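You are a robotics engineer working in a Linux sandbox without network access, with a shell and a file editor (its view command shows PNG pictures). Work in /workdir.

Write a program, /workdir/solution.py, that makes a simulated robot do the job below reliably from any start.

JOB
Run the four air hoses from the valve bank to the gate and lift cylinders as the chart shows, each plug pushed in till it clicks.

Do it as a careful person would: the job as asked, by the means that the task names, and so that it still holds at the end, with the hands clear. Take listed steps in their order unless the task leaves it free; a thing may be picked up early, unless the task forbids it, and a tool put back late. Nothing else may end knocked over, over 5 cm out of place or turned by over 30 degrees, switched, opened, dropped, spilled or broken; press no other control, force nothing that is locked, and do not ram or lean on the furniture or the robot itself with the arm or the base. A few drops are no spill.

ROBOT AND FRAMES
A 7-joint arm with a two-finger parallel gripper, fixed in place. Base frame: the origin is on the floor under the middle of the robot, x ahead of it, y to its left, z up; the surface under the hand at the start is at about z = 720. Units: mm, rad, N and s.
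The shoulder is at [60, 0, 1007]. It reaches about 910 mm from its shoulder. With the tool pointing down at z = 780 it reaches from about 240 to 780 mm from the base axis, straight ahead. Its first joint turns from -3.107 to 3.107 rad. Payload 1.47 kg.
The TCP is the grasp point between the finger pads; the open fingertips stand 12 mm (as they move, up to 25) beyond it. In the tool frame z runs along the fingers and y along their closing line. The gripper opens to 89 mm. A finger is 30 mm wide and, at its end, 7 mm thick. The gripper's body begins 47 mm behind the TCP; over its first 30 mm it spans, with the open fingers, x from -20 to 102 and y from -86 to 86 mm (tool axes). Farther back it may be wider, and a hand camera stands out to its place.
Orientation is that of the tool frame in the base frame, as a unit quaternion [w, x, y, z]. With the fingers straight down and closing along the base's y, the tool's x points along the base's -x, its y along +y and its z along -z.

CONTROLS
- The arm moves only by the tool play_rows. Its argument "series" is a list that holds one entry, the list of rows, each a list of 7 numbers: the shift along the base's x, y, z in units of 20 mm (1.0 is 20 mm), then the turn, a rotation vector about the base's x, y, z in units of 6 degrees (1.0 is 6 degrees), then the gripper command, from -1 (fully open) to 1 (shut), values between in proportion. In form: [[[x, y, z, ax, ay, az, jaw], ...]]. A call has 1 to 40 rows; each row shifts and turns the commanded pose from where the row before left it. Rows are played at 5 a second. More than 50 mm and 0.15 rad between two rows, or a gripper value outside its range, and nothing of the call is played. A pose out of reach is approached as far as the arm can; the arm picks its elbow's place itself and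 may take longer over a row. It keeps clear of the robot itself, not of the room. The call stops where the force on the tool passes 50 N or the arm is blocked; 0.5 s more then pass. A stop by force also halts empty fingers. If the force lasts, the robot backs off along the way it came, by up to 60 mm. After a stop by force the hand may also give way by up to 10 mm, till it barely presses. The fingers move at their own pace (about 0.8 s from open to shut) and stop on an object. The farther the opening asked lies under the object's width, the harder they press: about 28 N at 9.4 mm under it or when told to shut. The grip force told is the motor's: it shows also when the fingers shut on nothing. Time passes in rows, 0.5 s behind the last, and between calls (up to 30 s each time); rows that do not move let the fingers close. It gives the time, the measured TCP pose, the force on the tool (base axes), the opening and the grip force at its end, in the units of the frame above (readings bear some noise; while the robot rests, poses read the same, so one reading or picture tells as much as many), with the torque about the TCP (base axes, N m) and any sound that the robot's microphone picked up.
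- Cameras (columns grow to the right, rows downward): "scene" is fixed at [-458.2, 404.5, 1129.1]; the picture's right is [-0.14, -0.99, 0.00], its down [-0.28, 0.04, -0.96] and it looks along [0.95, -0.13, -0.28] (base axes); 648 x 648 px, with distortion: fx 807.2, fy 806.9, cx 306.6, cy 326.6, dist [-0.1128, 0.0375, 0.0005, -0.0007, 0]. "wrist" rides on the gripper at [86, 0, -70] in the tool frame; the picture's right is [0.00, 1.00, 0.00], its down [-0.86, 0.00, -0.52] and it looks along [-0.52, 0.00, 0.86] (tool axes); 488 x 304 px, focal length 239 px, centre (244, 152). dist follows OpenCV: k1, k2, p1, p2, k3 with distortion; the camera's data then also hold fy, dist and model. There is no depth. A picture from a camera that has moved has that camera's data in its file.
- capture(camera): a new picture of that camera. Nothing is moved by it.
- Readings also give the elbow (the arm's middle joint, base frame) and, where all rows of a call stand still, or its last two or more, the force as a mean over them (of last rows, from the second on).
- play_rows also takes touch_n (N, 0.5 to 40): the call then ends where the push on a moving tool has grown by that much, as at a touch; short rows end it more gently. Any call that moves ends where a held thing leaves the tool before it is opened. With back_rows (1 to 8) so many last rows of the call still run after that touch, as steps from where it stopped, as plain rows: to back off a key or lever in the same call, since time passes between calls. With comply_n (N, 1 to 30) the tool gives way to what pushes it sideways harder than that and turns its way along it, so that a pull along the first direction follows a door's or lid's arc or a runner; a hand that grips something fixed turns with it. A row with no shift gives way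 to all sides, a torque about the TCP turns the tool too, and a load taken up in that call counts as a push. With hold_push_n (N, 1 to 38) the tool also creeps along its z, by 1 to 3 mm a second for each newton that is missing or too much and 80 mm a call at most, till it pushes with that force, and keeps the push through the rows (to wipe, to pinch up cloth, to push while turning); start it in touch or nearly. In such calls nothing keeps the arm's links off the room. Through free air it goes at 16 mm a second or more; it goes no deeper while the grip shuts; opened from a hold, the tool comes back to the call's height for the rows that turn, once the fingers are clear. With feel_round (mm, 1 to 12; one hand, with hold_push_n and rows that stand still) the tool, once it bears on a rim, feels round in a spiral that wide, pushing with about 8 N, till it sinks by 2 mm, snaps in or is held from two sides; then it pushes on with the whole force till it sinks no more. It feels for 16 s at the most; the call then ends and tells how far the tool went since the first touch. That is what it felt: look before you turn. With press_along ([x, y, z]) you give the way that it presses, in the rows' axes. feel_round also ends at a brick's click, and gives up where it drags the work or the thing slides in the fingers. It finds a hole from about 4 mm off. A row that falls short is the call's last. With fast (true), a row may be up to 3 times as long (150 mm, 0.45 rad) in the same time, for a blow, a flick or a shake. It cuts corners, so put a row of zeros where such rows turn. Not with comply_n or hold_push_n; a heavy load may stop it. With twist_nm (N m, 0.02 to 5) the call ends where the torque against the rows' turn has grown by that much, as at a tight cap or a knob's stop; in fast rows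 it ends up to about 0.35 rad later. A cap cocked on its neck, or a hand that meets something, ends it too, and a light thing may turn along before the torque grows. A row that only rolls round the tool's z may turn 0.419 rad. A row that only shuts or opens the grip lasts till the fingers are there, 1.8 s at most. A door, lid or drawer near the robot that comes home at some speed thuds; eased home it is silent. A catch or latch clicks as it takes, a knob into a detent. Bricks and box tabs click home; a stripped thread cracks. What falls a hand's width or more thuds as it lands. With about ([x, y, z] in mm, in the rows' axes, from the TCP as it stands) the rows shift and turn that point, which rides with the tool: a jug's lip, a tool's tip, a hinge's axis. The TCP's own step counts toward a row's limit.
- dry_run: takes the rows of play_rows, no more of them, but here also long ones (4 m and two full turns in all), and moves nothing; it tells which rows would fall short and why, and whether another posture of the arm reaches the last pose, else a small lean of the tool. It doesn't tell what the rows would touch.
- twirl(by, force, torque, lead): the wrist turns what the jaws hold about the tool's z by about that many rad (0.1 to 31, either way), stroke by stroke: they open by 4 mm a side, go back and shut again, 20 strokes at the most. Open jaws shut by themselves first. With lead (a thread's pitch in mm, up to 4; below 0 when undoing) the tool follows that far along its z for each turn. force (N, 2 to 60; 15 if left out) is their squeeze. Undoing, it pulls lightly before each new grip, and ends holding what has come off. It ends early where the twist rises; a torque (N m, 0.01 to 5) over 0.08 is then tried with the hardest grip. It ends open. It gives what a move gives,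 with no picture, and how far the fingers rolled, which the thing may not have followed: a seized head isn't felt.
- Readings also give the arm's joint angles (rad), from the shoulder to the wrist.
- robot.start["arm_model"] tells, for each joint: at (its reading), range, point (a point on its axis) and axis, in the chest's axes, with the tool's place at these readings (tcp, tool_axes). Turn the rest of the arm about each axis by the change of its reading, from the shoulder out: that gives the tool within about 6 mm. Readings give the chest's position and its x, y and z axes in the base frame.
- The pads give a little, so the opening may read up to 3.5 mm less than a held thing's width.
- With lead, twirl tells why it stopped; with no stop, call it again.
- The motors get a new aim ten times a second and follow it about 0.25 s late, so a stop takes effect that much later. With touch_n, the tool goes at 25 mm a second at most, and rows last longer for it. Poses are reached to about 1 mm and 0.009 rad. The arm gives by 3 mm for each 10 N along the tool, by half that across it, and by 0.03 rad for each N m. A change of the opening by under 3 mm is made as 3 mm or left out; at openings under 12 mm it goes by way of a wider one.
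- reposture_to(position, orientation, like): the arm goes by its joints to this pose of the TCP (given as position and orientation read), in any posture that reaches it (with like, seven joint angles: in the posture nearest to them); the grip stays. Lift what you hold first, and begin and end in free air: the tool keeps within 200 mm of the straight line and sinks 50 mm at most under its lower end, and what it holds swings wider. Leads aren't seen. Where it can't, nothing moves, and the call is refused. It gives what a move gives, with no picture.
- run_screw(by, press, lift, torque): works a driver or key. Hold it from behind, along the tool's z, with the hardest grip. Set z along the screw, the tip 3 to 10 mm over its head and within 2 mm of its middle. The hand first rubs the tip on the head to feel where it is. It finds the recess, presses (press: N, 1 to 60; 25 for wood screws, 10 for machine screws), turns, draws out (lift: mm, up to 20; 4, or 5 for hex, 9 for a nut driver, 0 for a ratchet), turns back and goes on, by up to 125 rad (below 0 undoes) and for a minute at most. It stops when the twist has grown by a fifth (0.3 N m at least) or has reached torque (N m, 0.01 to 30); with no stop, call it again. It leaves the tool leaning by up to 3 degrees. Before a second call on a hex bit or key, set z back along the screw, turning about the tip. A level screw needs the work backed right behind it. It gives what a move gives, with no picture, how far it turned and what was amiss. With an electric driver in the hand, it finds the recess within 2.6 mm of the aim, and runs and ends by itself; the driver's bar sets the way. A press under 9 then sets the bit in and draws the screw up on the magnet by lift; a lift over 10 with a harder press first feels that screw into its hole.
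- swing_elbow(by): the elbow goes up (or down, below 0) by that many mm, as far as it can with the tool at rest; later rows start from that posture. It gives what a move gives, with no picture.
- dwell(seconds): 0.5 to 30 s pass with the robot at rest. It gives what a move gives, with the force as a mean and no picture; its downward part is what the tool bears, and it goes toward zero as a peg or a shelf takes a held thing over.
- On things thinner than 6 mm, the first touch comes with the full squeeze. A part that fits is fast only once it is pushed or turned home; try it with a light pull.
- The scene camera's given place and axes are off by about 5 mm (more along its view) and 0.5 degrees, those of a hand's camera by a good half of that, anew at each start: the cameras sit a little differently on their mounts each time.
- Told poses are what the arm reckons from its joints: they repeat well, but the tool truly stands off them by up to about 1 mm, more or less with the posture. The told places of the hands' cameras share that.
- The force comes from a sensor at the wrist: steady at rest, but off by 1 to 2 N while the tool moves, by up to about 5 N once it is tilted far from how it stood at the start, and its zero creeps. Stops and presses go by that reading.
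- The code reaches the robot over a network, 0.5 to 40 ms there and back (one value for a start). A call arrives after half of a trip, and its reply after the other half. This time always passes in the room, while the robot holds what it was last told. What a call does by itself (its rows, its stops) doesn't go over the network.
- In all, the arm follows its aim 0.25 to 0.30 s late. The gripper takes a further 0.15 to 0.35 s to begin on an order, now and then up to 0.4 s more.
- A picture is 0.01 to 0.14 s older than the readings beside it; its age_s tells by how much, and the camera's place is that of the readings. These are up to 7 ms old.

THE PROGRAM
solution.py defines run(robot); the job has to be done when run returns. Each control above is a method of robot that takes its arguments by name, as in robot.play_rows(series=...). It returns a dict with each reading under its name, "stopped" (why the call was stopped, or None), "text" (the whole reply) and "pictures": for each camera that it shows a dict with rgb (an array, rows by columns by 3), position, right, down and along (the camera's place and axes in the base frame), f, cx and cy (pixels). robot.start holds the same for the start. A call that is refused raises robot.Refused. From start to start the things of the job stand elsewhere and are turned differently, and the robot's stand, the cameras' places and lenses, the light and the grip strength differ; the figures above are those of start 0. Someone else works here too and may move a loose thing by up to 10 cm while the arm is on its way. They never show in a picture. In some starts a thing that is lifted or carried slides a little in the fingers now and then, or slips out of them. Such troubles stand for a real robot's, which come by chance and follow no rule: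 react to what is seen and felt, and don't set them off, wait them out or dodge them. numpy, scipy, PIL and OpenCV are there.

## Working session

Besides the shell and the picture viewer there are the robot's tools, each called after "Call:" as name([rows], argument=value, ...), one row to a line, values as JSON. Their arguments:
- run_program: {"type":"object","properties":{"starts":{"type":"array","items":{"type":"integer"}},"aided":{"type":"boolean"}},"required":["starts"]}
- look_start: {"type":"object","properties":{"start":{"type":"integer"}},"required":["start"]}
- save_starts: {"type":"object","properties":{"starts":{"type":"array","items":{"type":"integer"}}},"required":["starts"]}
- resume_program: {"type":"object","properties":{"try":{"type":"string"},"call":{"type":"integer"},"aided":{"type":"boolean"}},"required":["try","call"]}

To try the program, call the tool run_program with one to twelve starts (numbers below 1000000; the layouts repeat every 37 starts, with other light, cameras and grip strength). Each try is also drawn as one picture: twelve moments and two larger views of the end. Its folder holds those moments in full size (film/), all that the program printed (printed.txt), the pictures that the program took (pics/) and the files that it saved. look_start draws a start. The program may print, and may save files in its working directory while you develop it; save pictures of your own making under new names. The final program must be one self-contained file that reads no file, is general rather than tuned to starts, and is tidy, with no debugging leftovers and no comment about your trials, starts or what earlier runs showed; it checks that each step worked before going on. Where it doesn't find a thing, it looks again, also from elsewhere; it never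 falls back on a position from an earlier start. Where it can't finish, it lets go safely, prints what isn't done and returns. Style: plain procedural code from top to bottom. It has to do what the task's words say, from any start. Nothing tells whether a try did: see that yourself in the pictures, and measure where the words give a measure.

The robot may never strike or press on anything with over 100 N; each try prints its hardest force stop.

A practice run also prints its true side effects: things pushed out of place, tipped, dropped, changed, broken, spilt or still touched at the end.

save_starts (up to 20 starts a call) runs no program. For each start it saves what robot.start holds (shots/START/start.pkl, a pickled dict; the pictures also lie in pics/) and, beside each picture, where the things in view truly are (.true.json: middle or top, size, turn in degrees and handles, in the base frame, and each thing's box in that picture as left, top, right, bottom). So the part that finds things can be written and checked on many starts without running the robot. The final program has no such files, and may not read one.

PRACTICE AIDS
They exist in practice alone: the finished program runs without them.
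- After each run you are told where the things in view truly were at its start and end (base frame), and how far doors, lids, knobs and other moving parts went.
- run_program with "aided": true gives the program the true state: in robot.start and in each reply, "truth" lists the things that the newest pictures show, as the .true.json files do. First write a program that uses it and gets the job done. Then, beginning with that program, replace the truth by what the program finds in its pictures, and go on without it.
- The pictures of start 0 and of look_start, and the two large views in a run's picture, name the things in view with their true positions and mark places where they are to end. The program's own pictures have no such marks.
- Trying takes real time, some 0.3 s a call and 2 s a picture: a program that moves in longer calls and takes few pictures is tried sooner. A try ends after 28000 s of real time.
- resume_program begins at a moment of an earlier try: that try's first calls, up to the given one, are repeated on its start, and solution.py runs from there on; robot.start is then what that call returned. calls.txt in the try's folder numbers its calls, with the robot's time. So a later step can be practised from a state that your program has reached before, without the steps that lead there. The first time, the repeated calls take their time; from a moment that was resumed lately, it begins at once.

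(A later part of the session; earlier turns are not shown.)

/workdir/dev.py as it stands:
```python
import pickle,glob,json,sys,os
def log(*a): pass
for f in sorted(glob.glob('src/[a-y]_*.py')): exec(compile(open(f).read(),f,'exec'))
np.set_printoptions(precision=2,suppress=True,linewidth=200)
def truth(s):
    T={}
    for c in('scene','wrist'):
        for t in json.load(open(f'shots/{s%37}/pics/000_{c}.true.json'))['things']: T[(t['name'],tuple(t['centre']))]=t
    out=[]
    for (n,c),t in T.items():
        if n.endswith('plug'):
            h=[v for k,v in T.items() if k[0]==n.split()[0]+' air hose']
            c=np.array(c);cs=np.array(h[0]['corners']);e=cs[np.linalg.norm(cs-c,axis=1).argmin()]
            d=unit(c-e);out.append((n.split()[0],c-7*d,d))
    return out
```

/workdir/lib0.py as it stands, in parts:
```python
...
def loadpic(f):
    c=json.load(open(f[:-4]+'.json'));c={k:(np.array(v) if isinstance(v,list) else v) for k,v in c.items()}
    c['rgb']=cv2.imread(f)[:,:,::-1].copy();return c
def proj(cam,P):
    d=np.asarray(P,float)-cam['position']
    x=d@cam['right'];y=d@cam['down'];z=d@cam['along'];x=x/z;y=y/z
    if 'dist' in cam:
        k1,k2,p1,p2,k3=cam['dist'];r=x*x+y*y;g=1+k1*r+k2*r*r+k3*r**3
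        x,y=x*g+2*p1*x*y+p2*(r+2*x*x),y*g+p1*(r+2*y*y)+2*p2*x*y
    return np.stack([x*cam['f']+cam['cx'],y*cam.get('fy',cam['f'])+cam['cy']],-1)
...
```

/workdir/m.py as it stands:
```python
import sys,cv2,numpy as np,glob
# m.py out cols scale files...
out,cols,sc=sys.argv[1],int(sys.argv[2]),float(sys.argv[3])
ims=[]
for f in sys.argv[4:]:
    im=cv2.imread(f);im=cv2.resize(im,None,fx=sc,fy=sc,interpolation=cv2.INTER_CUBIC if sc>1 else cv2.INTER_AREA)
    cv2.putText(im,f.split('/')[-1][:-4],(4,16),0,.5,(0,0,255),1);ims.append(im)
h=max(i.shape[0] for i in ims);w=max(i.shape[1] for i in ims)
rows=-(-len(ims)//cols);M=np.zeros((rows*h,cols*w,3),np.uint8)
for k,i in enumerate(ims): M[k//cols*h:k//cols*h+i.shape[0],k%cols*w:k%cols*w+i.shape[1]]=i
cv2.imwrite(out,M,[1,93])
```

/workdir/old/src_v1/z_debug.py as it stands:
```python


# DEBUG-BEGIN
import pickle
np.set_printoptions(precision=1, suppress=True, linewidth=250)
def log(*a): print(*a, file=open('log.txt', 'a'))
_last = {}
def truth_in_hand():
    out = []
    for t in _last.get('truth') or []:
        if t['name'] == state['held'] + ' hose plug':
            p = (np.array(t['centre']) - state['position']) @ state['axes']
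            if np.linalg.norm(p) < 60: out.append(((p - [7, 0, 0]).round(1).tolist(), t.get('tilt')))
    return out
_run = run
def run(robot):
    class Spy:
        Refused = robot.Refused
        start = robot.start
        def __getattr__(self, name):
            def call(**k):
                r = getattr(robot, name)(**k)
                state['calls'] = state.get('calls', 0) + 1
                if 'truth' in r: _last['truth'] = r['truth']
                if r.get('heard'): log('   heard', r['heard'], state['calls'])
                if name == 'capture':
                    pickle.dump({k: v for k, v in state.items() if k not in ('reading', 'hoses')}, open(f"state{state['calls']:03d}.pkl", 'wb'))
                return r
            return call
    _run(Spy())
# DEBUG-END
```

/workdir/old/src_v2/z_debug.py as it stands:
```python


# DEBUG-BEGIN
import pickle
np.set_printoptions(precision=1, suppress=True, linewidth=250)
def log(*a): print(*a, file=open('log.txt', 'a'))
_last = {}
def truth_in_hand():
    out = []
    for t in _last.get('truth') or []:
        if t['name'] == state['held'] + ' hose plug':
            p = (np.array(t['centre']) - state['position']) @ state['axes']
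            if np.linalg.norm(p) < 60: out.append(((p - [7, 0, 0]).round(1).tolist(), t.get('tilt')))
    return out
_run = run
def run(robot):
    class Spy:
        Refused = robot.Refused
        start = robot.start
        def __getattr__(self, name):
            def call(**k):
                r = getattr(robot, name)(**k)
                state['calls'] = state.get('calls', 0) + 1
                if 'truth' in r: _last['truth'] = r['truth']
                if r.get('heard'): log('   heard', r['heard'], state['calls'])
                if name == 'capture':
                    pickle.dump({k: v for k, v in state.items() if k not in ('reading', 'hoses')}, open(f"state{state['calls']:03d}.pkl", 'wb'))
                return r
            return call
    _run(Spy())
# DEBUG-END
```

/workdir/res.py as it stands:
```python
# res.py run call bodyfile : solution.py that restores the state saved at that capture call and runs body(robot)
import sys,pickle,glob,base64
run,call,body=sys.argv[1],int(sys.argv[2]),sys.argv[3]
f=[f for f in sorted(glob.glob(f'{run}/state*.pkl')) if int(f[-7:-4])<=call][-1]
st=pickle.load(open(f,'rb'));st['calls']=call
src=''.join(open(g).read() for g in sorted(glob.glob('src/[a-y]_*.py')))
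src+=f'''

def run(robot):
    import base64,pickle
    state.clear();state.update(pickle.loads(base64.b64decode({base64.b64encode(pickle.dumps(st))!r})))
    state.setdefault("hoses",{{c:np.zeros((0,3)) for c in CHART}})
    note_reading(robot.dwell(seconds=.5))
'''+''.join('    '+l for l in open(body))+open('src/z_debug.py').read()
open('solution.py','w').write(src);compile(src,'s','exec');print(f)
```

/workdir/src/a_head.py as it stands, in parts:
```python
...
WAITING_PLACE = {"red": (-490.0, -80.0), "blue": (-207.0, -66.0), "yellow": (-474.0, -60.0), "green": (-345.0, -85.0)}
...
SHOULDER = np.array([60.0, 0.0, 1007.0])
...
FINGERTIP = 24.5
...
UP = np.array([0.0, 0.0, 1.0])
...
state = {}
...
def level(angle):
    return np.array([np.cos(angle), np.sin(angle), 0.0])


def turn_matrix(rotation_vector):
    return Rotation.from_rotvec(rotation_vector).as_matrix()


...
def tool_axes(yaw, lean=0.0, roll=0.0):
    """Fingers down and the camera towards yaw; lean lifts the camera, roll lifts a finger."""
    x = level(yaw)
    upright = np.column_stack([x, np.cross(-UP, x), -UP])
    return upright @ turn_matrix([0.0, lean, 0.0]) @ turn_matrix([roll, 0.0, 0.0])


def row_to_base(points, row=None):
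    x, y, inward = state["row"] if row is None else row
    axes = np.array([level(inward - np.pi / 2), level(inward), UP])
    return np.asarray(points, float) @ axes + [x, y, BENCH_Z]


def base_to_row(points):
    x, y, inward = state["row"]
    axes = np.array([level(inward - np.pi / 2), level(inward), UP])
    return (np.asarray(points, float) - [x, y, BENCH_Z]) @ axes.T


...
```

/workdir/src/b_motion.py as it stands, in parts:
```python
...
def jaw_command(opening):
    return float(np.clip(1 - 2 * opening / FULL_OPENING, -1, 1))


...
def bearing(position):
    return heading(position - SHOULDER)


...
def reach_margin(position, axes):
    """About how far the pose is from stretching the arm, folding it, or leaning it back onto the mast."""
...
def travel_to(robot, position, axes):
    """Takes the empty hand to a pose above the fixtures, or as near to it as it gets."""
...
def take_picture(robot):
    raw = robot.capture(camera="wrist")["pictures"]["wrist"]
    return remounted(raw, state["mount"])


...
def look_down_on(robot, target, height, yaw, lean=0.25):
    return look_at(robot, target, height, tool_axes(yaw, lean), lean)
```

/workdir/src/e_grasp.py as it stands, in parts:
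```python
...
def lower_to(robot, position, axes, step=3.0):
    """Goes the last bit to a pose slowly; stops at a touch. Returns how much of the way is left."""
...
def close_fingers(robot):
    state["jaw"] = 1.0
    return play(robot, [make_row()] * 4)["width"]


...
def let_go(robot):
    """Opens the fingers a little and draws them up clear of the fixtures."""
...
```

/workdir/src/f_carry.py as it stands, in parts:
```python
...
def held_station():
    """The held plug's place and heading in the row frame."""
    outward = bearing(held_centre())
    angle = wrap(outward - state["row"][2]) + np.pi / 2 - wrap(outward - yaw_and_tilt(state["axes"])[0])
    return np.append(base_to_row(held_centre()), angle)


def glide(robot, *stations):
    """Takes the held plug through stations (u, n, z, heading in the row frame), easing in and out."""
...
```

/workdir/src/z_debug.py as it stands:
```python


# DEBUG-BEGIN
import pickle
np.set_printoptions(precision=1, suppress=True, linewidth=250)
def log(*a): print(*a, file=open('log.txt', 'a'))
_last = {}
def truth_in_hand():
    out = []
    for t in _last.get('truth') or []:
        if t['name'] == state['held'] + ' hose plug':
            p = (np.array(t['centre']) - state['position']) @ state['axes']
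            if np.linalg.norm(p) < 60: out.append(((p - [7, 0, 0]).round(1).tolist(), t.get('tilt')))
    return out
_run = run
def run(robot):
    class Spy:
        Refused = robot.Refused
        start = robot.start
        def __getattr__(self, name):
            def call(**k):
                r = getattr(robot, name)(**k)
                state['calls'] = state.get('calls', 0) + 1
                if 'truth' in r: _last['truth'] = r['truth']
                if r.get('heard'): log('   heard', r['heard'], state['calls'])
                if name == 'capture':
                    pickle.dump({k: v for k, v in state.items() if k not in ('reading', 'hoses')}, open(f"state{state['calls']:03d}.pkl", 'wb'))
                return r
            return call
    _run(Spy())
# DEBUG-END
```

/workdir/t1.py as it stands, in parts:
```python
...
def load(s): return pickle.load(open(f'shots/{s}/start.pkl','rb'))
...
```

View /workdir/v/a.jpg

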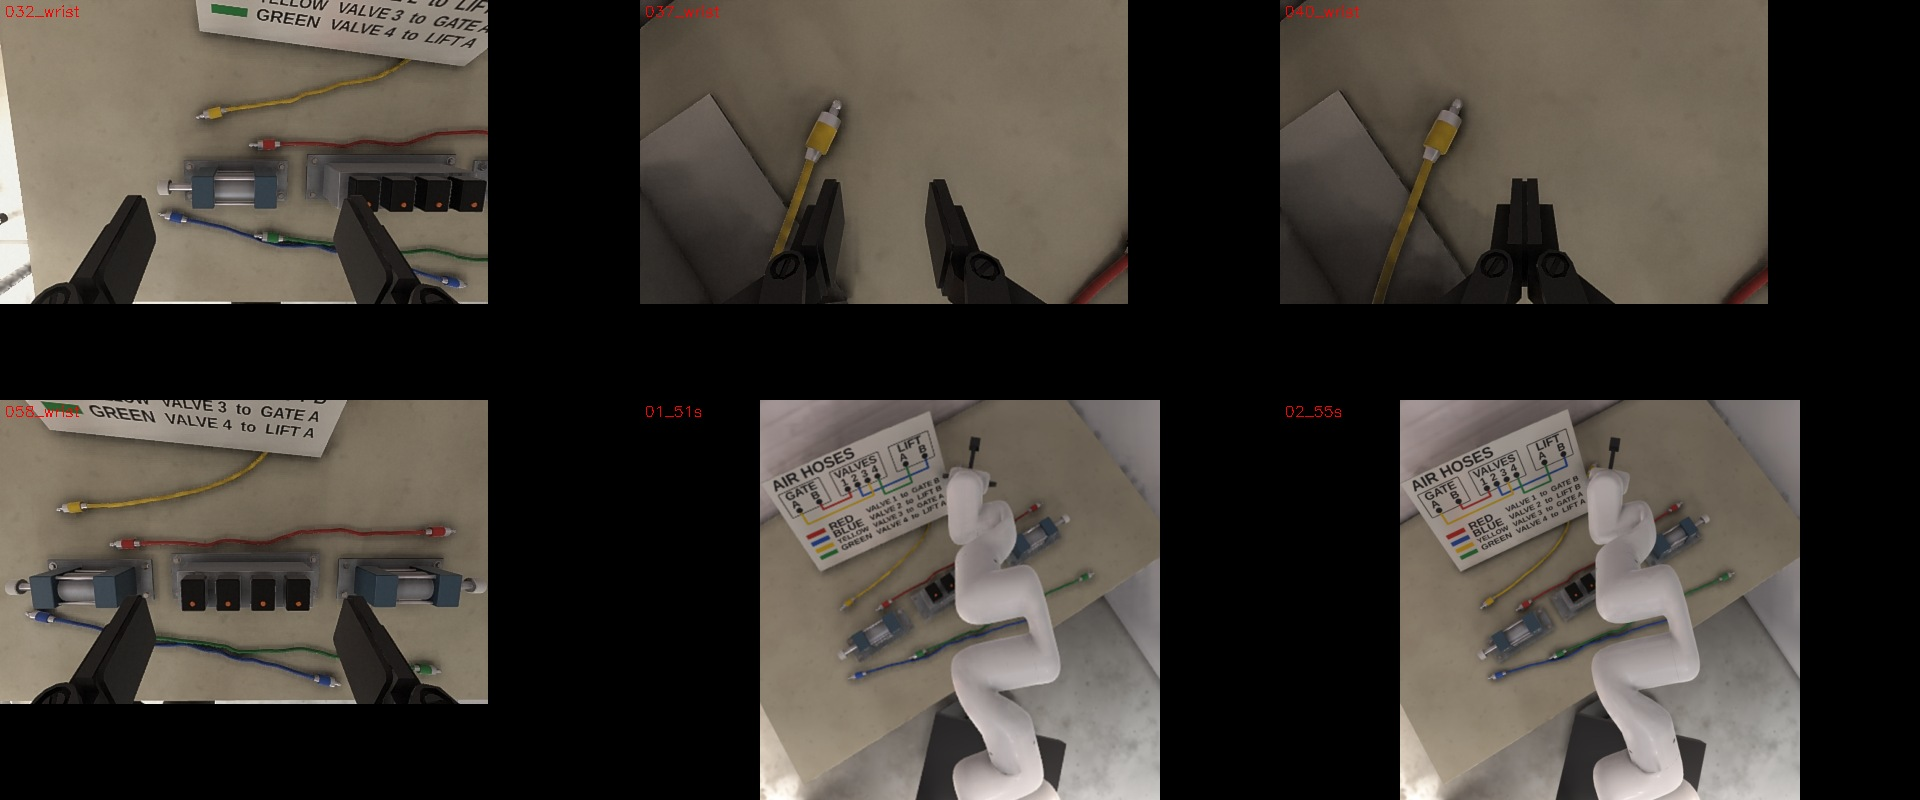

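```bash
cd /workdir && cat > body9.py <<'E'
centre = row_to_base([210, 276, 8])
yaw = state["row"][2] - np.pi / 2 + np.radians(70)
axes = tool_axes(yaw, 0.62)
axes = turn_matrix(0.0 * level(yaw)) @ axes
position = centre - 7 * UP + 13 * axes[:, 0] - FINGERTIP * axes[:, 2]
log(base_to_row(position), reach_margin(position, axes))
state["jaw"] = jaw_command(50)
travel_to(robot, row_to_base([0, 0, 250]), axes)
travel_to(robot, row_to_base([230, 100, 200]), axes)
travel_to(robot, position - 60 * axes[:, 2] + 40 * UP, axes)
log(lower_to(robot, position - 30 * axes[:, 2], axes, 5.0), state["reading"]["stopped"])
take_picture(robot)
log(lower_to(robot, position, axes), state["reading"]["stopped"])
log(close_fingers(robot))
take_picture(robot)
robot.capture(camera="scene")
state["grip"] = (centre - state["position"]) @ state["axes"]
state["held"] = "yellow"
for st in ([240, 245, 14, 1.0], [280, 215, 20, 0.8], [340, 190, 25, 0.6], [400, 160, 30, 0.4], [440, 110, 40, 0.2], [470, 40, 60, 0.0]):
    try:
        glide(robot, st)
    except Trouble as t:
        log(t)
    log(held_station(), state["reading"]["width"], state["reading"]["wrist_force"])
    robot.capture(camera="scene")
let_go(robot)
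look_down_on(robot, row_to_base([0, 130, 0]), 400, state["row"][2], 0.4)
E
python3 res.py runs/022_start9 25 body9.py
```

```text
runs/022_start9/state025.pkl
```

Call:
resume_program(try="022_start9", call=25)

```text
start 9: the program ran to its end; ended at 78 s after 28 calls; force stops 0; side effects: none; picture: runs/032_start9/film.png
truly, at the start (base frame, mm): red air hose middle [598.0, 244.0, 724.0]; red hose plug middle [409.0, 420.0, 728.0], turned -169.0 degrees; red hose plug middle [787.0, 68.0, 728.0], turned -158.0 degrees; blue air hose middle [343.0, 221.0, 724.0]; blue hose plug middle [210.0, 442.0, 728.0], turned 58.0 degrees; blue hose plug middle [477.0, 0.0, 728.0], turned -159.0 degrees; yellow air hose middle [605.0, 385.0, 727.0]; yellow hose plug middle [383.0, 517.0, 728.0], turned -121.0 degrees; yellow hose plug middle [831.0, 264.0, 729.0], turned 48.0 degrees; green air hose middle [459.0, 95.0, 724.0]; green hose plug middle [301.0, 299.0, 728.0], turned 175.0 degrees; green hose plug middle [617.0, -109.0, 728.0], turned -162.0 degrees
truly, at the end (base frame, mm): red air hose middle [586.0, 228.0, 729.0]; red hose plug middle [418.0, 424.0, 728.0], turned -136.0 degrees; red hose plug middle [756.0, 34.0, 735.0], turned 38.0 degrees; blue air hose middle [343.0, 221.0, 724.0]; blue hose plug middle [210.0, 442.0, 728.0], turned 58.0 degrees; blue hose plug middle [477.0, 0.0, 728.0], turned -159.0 degrees; yellow air hose middle [722.0, 116.0, 729.0]; yellow hose plug middle [571.0, 312.0, 728.0], turned -150.0 degrees; green air hose middle [459.0, 95.0, 724.0]; green hose plug middle [301.0, 299.0, 728.0], turned 175.0 degrees; green hose plug middle [617.0, -109.0, 728.0], turned -162.0 degrees; hose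 chart middle [810.0, 197.0, 853.0], turned -69.0 degrees
```

```bash
cd /workdir && cat runs/032_start9/log.txt; python3 m.py v/a.jpg 4 0.75 runs/032_start9/pics/*_scene.png runs/032_start9/pics/*_wrist.png
```

```text
[208.7 272.6  28.5] 22.210189933359516
1.1056258245778467 None
1.1116332474505113 None
30.4
[239.9 244.3  11.8   1. ] 30.1 [-0.4, 0.6, -0.6]
[279.4 215.3  20.3   0.8] 30.1 [-0.6, 1.0, -0.7]
[340.1 190.4  25.2   0.6] 30.1 [-0.6, 1.0, -0.4]
[400.1 159.8  29.7   0.4] 30.1 [-0.1, 1.0, -0.5]
[440.7 109.   39.3   0.2] 30.1 [-0.4, 1.1, -0.5]
[469.8  40.4  60.3   0. ] 30.1 [0.1, 0.4, -1.5]
   heard thud 50
```

View /workdir/v/a.jpg

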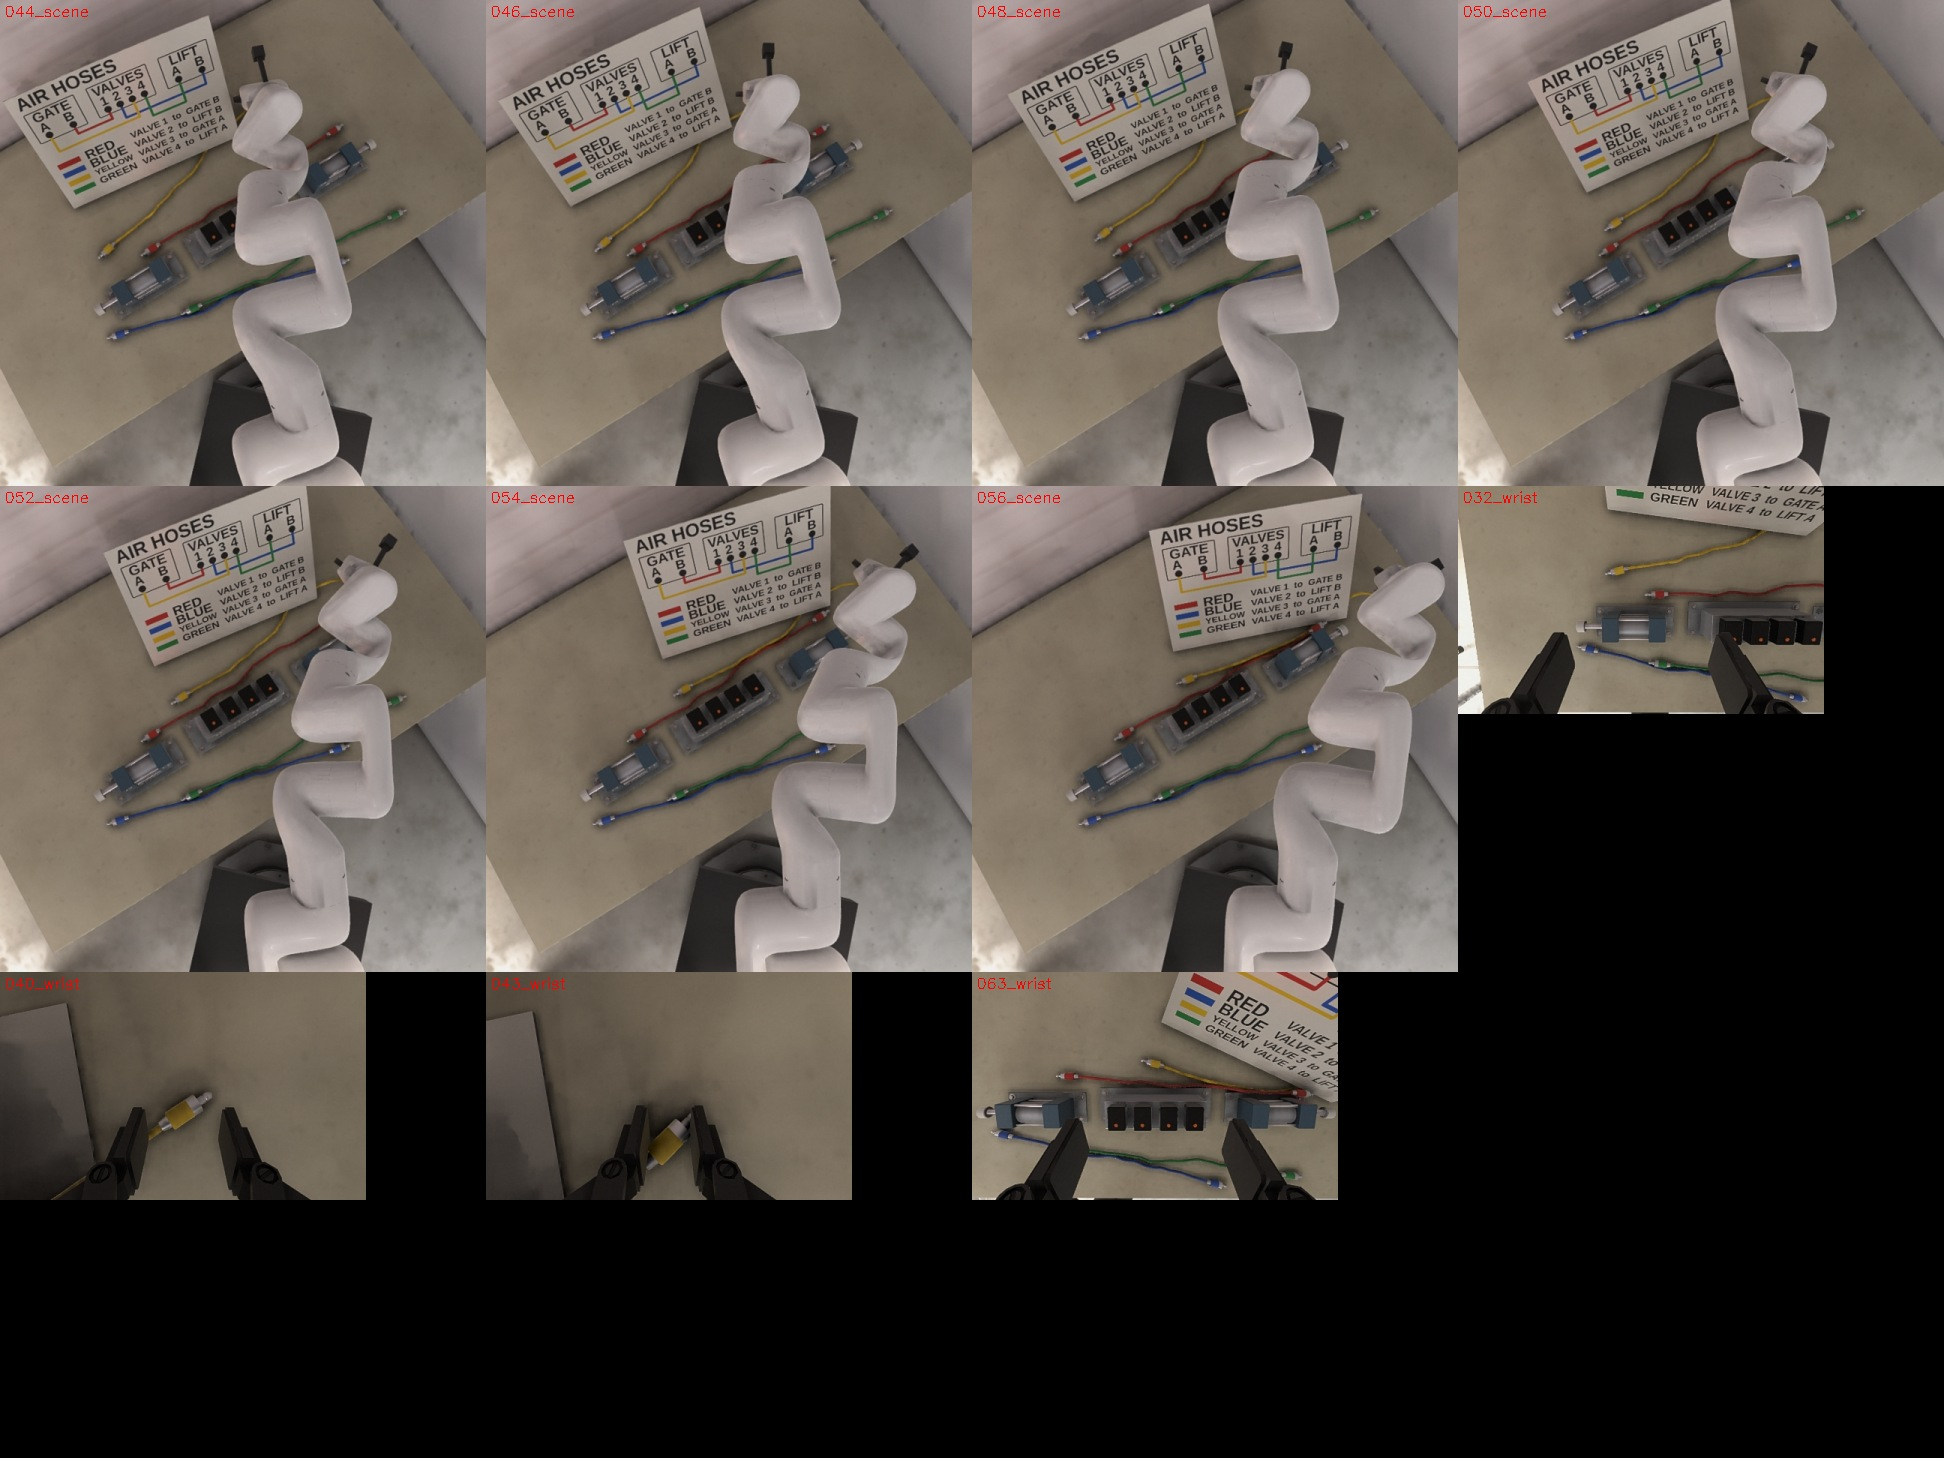

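```bash
cd /workdir && cat > body9.py <<'E'
centre = row_to_base([210, 276, 8])
yaw = state["row"][2] - np.pi / 2 + np.radians(70)
axes = tool_axes(yaw, 0.62)
position = centre - 7 * UP + 13 * axes[:, 0] - FINGERTIP * axes[:, 2]
state["jaw"] = jaw_command(50)
travel_to(robot, row_to_base([0, 0, 250]), axes)
travel_to(robot, row_to_base([230, 100, 200]), axes)
travel_to(robot, position - 60 * axes[:, 2] + 40 * UP, axes)
log(lower_to(robot, position - 30 * axes[:, 2], axes, 5.0), state["reading"]["stopped"])
log(lower_to(robot, position, axes), state["reading"]["stopped"])
log(close_fingers(robot))
state["grip"] = (centre - state["position"]) @ state["axes"]
state["held"] = "yellow"
for st in ([205, 230, 20, 0.8], [190, 180, 40, 0.4], [170, 130, 60, 0.0], [150, 80, 80, -0.3], [140, 30, 80, -0.6], [140, -10, 80, -0.6], [140, -40, 70, -0.6], [140, -70, 60, -0.6], [140, -100, 50, -0.6], [140, -130, 40, -0.6], [140, -160, 30, -0.6]):
    try:
        glide(robot, st)
    except Trouble as t:
        log(t)
    f = np.array(state["reading"]["wrist_force"])
    log(held_station(), state["reading"]["width"], f)
    robot.capture(camera="scene")
    if np.linalg.norm(f) > 25: break
let_go(robot)
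look_down_on(robot, row_to_base([0, 130, 0]), 400, state["row"][2], 0.4)
E
python3 res.py runs/022_start9 25 body9.py
```

```text
runs/022_start9/state025.pkl
```

Call:
resume_program(try="022_start9", call=25)

```text
start 9: the program ran to its end; ended at 88 s after 36 calls; force stops 0; side effects: none; picture: runs/033_start9/film.png
truly, at the start (base frame, mm): red air hose middle [598.0, 244.0, 724.0]; red hose plug middle [409.0, 420.0, 728.0], turned -169.0 degrees; red hose plug middle [787.0, 68.0, 728.0], turned -158.0 degrees; blue air hose middle [343.0, 221.0, 724.0]; blue hose plug middle [210.0, 442.0, 728.0], turned 58.0 degrees; blue hose plug middle [477.0, 0.0, 728.0], turned -159.0 degrees; yellow air hose middle [605.0, 385.0, 727.0]; yellow hose plug middle [383.0, 517.0, 728.0], turned -121.0 degrees; yellow hose plug middle [831.0, 264.0, 729.0], turned 48.0 degrees; green air hose middle [459.0, 95.0, 724.0]; green hose plug middle [301.0, 299.0, 728.0], turned 175.0 degrees; green hose plug middle [617.0, -109.0, 728.0], turned -162.0 degrees
truly, at the end (base frame, mm): red air hose middle [600.0, 227.0, 724.0]; red hose plug middle [418.0, 411.0, 728.0], turned -140.0 degrees; red hose plug middle [794.0, 58.0, 728.0], turned 72.0 degrees; blue air hose middle [343.0, 221.0, 724.0]; blue hose plug middle [210.0, 442.0, 728.0], turned 58.0 degrees; blue hose plug middle [477.0, 0.0, 728.0], turned -159.0 degrees; yellow air hose middle [546.0, 266.0, 734.0]; yellow hose plug middle [404.0, 474.0, 728.0], turned -147.0 degrees; green air hose middle [459.0, 95.0, 724.0]; green hose plug middle [301.0, 299.0, 728.0], turned 175.0 degrees; green hose plug middle [617.0, -109.0, 728.0], turned -163.0 degrees; hose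 chart middle [739.0, 325.0, 856.0], turned -103.0 degrees
```

```bash
cd /workdir && cat runs/033_start9/log.txt; python3 m.py v/a.jpg 4 0.7 runs/033_start9/pics/*_scene.png $(ls runs/033_start9/pics/*_wrist.png | tail -1)
```

```text
0.8782206328626636 None
0.7960028226342981 None
30.4
[204.4 229.2  17.9   0.8] 30.4 [ 0.5 -0.6 -0.1]
[191.1 180.8  40.6   0.4] 30.4 [-0.2  0.3 -1. ]
[170.6 129.8  59.7  -0. ] 30.4 [-0.4  0.7 -1.5]
[150.2  79.8  79.6  -0.3] 30.1 [-0.7  0.1 -1.8]
[140.   30.5  80.3  -0.6] 30.1 [ 1.5  1.4 -2.1]
[139.4 -10.8  80.1  -0.6] 30.1 [ 0.9  0.7 -1.2]
[140.4 -38.9  70.2  -0.6] 30.1 [ 1.6  1.6 -1.3]
[139.1 -65.8  61.1  -0.6] 30.1 [ 6.5  6.3 -2.6]
   heard thud 50
the yellow hose slipped out
[ 141.2 -105.5   48.7   -0.6] 0.0 [0.1 0.  0.1]
the yellow hose slipped out
[ 140.  -129.8   39.8   -0.6] 0.0 [-0.3 -0.3  0.2]
the yellow hose slipped out
[ 140.2 -160.    30.3   -0.6] 0.0 [-0.2  0.   0. ]
```

View /workdir/v/a.jpg

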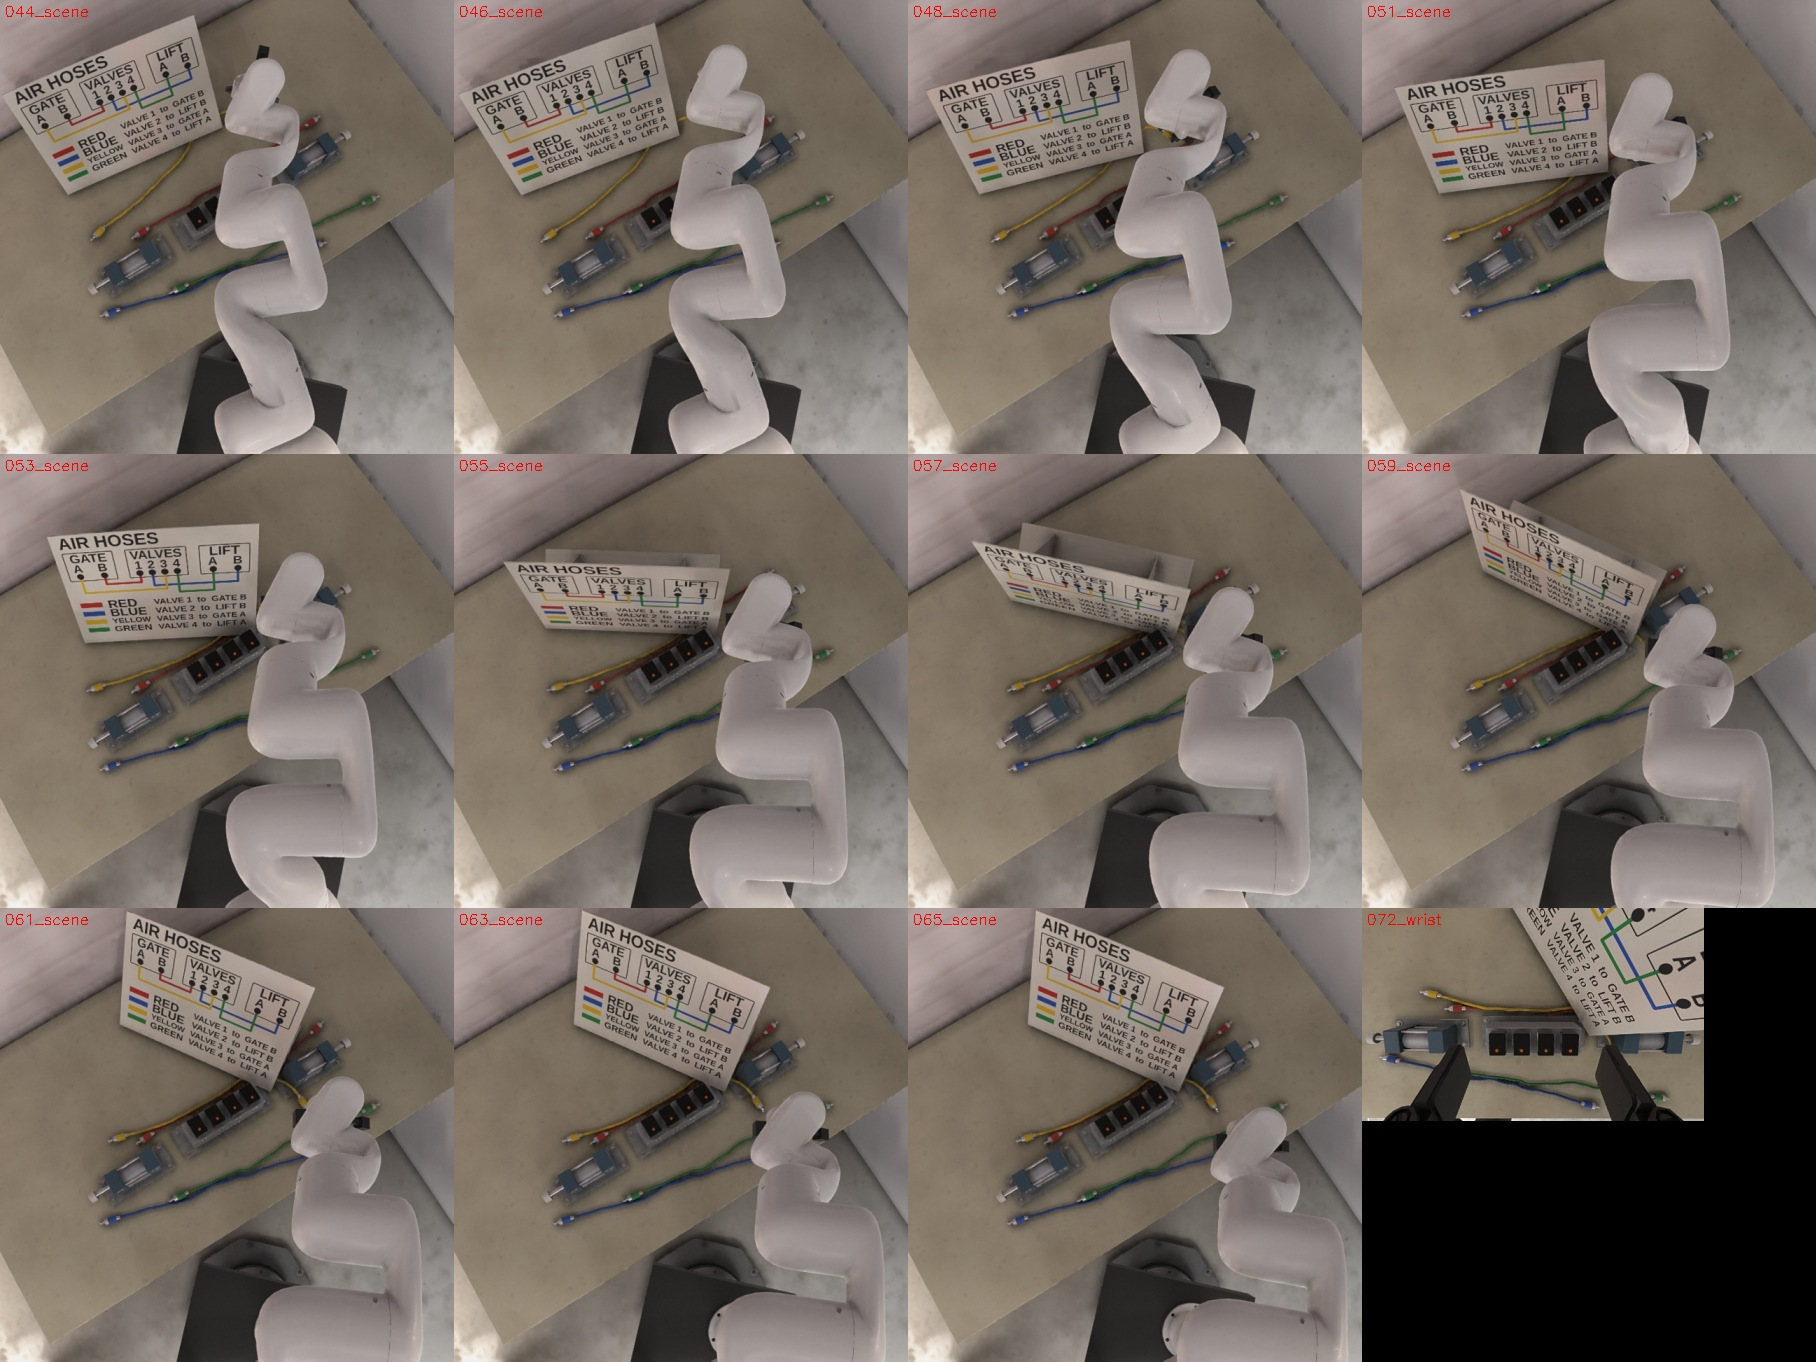

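```bash
cd /workdir && cat > t20.py <<'E'
exec(open('dev.py').read())
R=pickle.load(open('rows.pkl','rb'))
for s in (10,13,19,23,28,29,35,0,1,6):
    state['row']=np.array(R[s])
    print(s,base_to_row(SHOULDER)[:2].round(),[(c[0],round(bearing(row_to_base([*p,0])),2),round(np.hypot(*(row_to_base([*p,0])-SHOULDER)[:2]))) for c,p in WAITING_PLACE.items()], round(bearing(row_to_base([-355,-96,0])),2))
E
python3 t20.py; grep -n "" runs/028_start96/log.txt | cut -c1-190 | sed -n 1,200p | grep -v "reset\|hover\|close\|steps\|gap" | head -90; cat runs/028_start96/printed.txt | tail -5
```

```text
10 [-227. -453.] [('r', np.float64(2.18), 456), ('b', np.float64(1.52), 388), ('y', np.float64(2.13), 464), ('g', np.float64(1.88), 386)] 1.91
13 [-179. -503.] [('r', np.float64(2.2), 525), ('b', np.float64(1.63), 438), ('y', np.float64(2.16), 532), ('g', np.float64(1.95), 450)] 1.98
19 [ -71. -453.] [('r', np.float64(2.41), 561), ('b', np.float64(1.91), 410), ('y', np.float64(2.37), 563), ('g', np.float64(2.21), 459)] 2.24
23 [-236. -453.] [('r', np.float64(2.17), 451), ('b', np.float64(1.5), 388), ('y', np.float64(2.11), 459), ('g', np.float64(1.86), 384)] 1.89
28 [-174. -453.] [('r', np.float64(2.27), 489), ('b', np.float64(1.66), 388), ('y', np.float64(2.22), 494), ('g', np.float64(2.01), 406)] 2.04
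29 [-173. -503.] [('r', np.float64(2.21), 529), ('b', np.float64(1.65), 438), ('y', np.float64(2.17), 536), ('g', np.float64(1.96), 452)] 1.99
35 [-131. -453.] [('r', np.float64(2.34), 518), ('b', np.float64(1.77), 394), ('y', np.float64(2.29), 522), ('g', np.float64(2.1), 426)] 2.13
0 [-144. -457.] [('r', np.float64(1.53), 511), ('b', np.float64(0.94), 396), ('y', np.float64(1.48), 516), ('g', np.float64(1.28), 422)] 1.31
1 [-253. -457.] [('r', np.float64(1.35), 445), ('b', np.float64(0.67), 393), ('y', np.float64(1.29), 454), ('g', np.float64(1.03), 383)] 1.06
6 [-237. -340.] [('r', np.float64(0.77), 363), ('b', np.float64(-0.11), 276), ('y', np.float64(0.7), 367), ('g', np.float64(0.4), 277)] 0.45
1:fit 25 25 [0, 1, 2, 3, 4, 5, 6, 7, 8, 9, 10, 11] [593.  181.8   0.8  -0.1  -0.5   0.3   0.2  -1.5  -1.   -4. ] [ 0.   0.  -0.1] 0.207187360842741
3:=== draw green 37.1 19
6:grip 0.4 [ 1.6  0.1 17.6] 15.7 [0.2, -0.1, -0.1]
7:   put down -345.0 -86.0
10:=== connect blue 78.1 45
14:grip 1.0 [ 1.5  0.1 19.3] 16.0 [0.5, -0.2, 0.1]
15:   push lift B 9.4 [ 8.5 -0.7  0.5] [-0.  -0.1  0.5] None 16.0
16:   heard snap 64
17:   push lift B -3.0 [21.9  0.4 -1.7] [-0.5  0.1  0.6] snap 16.0
20:=== connect blue 131.8 76
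24:grip 0.3 [ 2.   0.1 17.4] 16.0 [0.5, -0.2, -0.2]
25:   push valve 2 10.4 [ 8.1 -0.3  0.7] [-0.1  0.3  0.1] None 15.7
26:   heard snap 96
27:   push valve 2 -1.7 [21.2 -0.3 -1.6] [-0.2  0.6  0.6] snap 16.0
30:=== connect green 181.2 108
33:grip 0.4 [ 1.8 -0.3 17.7] 16.0 [0.6, -0.1, -0.2]
34:   push lift A 9.8 [ 8.3 -0.7 -0.2] [ 0.4 -0.1  0.5] None 16.0
35:   heard snap 126
36:   push lift A -2.3 [21.2  0.5 -1.8] [-0.8 -0.3  0.1] snap 15.7
39:=== connect green 230.1 138
42:grip 0.9 [ 1.2  0.1 17.3] 15.7 [1.2, 0.2, 2.6]
43:   push valve 4 9.6 [ 8.1 -0.1 -0.3] [-0.2  0.2 -0.2] None 15.7
44:   heard snap 157
45:   push valve 4 -1.8 [20.3  0.4 -2.2] [-0.3  0.4  0.2] snap 15.7
49:=== draw yellow 282.9 175
52:grip 0.3 [ 2.  -0.3 17.8] 15.7 [1.0, 0.1, 0.3]
53:   put down -474.0 -60.0
56:=== connect yellow 331.5 205
59:TROUBLE something is in the way of the yellow plug 346.3 214 None [-28.2 104.7  33.3] [ 0.5  1.1 -0.   0.9 -0.1  1.3  1.1]
62:=== lay_out yellow 365.4 229
65:grip 0.4 [ 2.3  0.3 17.3] 15.7 [0.9, 0.3, 0.1]
66:   put down -474.0 -60.0
69:=== connect yellow 429.6 261
72:grip 0.5 [ 2.4 -0.5 17.5] 15.7 [0.7, 0.0, 0.1]
73:   push valve 3 10.8 [ 7.  -0.1 -0.6] [-0.3  0.4 -0.6] None 15.7
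74:   push valve 3 5.6 [12.6 -0.4 -1.3] [0.2 0.9 0.1] None 15.7
75:   heard snap 282
76:   push valve 3 -1.9 [20.7 -0.2 -0.3] [-0.5  0.6  0.2] snap 15.7
79:=== connect yellow 488.0 294
82:grip 0.4 [ 2.3  0.3 17.5] 15.7 [0.8, 0.1, -0.1]
83:   push gate A 10.1 [ 7.6 -0.1  0.2] [-0.5  0.4  0.1] None 15.7
84:   push gate A 3.7 [14.5  0.  -0.7] [0.2 0.4 1.9] None 15.7
85:   heard snap 315
86:   push gate A -2.0 [20.5 -0.4  0.5] [-3.1  1.   0. ] snap 15.7
90:=== draw red 546.1 333
93:grip 0.6 [ 2.4 -0.1 17.9] 16.0 [0.9, 0.3, -0.1]
94:   put down -490.0 -80.0
97:=== connect red 593.4 363
100:grip 0.5 [ 2.4  0.2 17.2] 15.7 [0.8, 0.2, 0.0]
101:   put down -67.26981996018583 130.0
105:=== connect red 637.0 394
108:grip 0.5 [ 2.   0.1 18.2] 15.7 [1.3, 0.1, 0.4]
109:   push valve 1 12.6 [5.7 0.3 0.6] [0.1 0.5 0.2] None 15.7
110:   push valve 1 9.2 [ 9.8  0.1 -5.7] [-2.7  0.2 -1.5] None 15.7
111:   push valve 1 8.5 [10.8 -0.  -5.7] [-4.3  0.1 -1.2] None 15.7
112:   push valve 1 10.3 [ 7.8 -0.7 -0.3] [ 0.7  0.3 -0.2] None 15.7
113:   push valve 1 9.5 [ 9.6 -1.8 -4.5] [-3.8 -0.1 -1.9] None 15.7
114:   heard snap 423
115:   push valve 1 -4.1 [24.1 -1.7  0.3] [-36.5  -3.3  -4.3] snap 15.7
118:=== connect red 715.0 436
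121:grip 0.3 [ 2.2 -0.2 17.6] 15.7 [0.7, 0.3, 0.1]
122:   push gate B 10.4 [ 7.7 -0.1  2.5] [-0.1  0.3  2.2] None 15.7
123:   push gate B 5.1 [13.4 -0.3  1. ] [-0.7  1.   1. ] None 15.7
124:   push gate B 4.4 [14.5 -0.4  1. ] [-2.6  1.  -0.5] None 15.7
125:   push gate B 10.2 [7.8 0.1 1. ] [0.3 0.4 2. ] None 15.7
126:   heard snap 462
127:   push gate B -2.3 [22.3 -1.  -4.9] [-1.4  0.1  0.9] snap 15.7
done 8
```

```bash
cd /workdir && cat > t21.py <<'E'
exec(open('dev.py').read())
from lib0 import loadpic,proj
R=pickle.load(open('rows.pkl','rb'))
ims=[]
for s in range(37):
    state['row']=np.array(R[s]);c=loadpic(f'shots/{s}/pics/000_scene.png')
    z,u=np.mgrid[300:-10:-1.9,-400:400:2.6]
    P=row_to_base(np.stack([u,255+0.45*z,z],-1));px=proj(c,P).astype('f4')
    im=cv2.remap(c['rgb'][:,:,::-1].copy(),px[...,0],px[...,1],cv2.INTER_CUBIC);cv2.putText(im,str(s),(2,14),0,.5,(0,0,255),1);ims.append(im)
ims+=[ims[0]*0]*(-len(ims)%6)
cv2.imwrite('v/a.jpg',np.vstack([np.hstack(ims[i:i+6]) for i in range(0,len(ims),6)]),[1,92])
E
python3 t21.py
```

```text
(no output)
```

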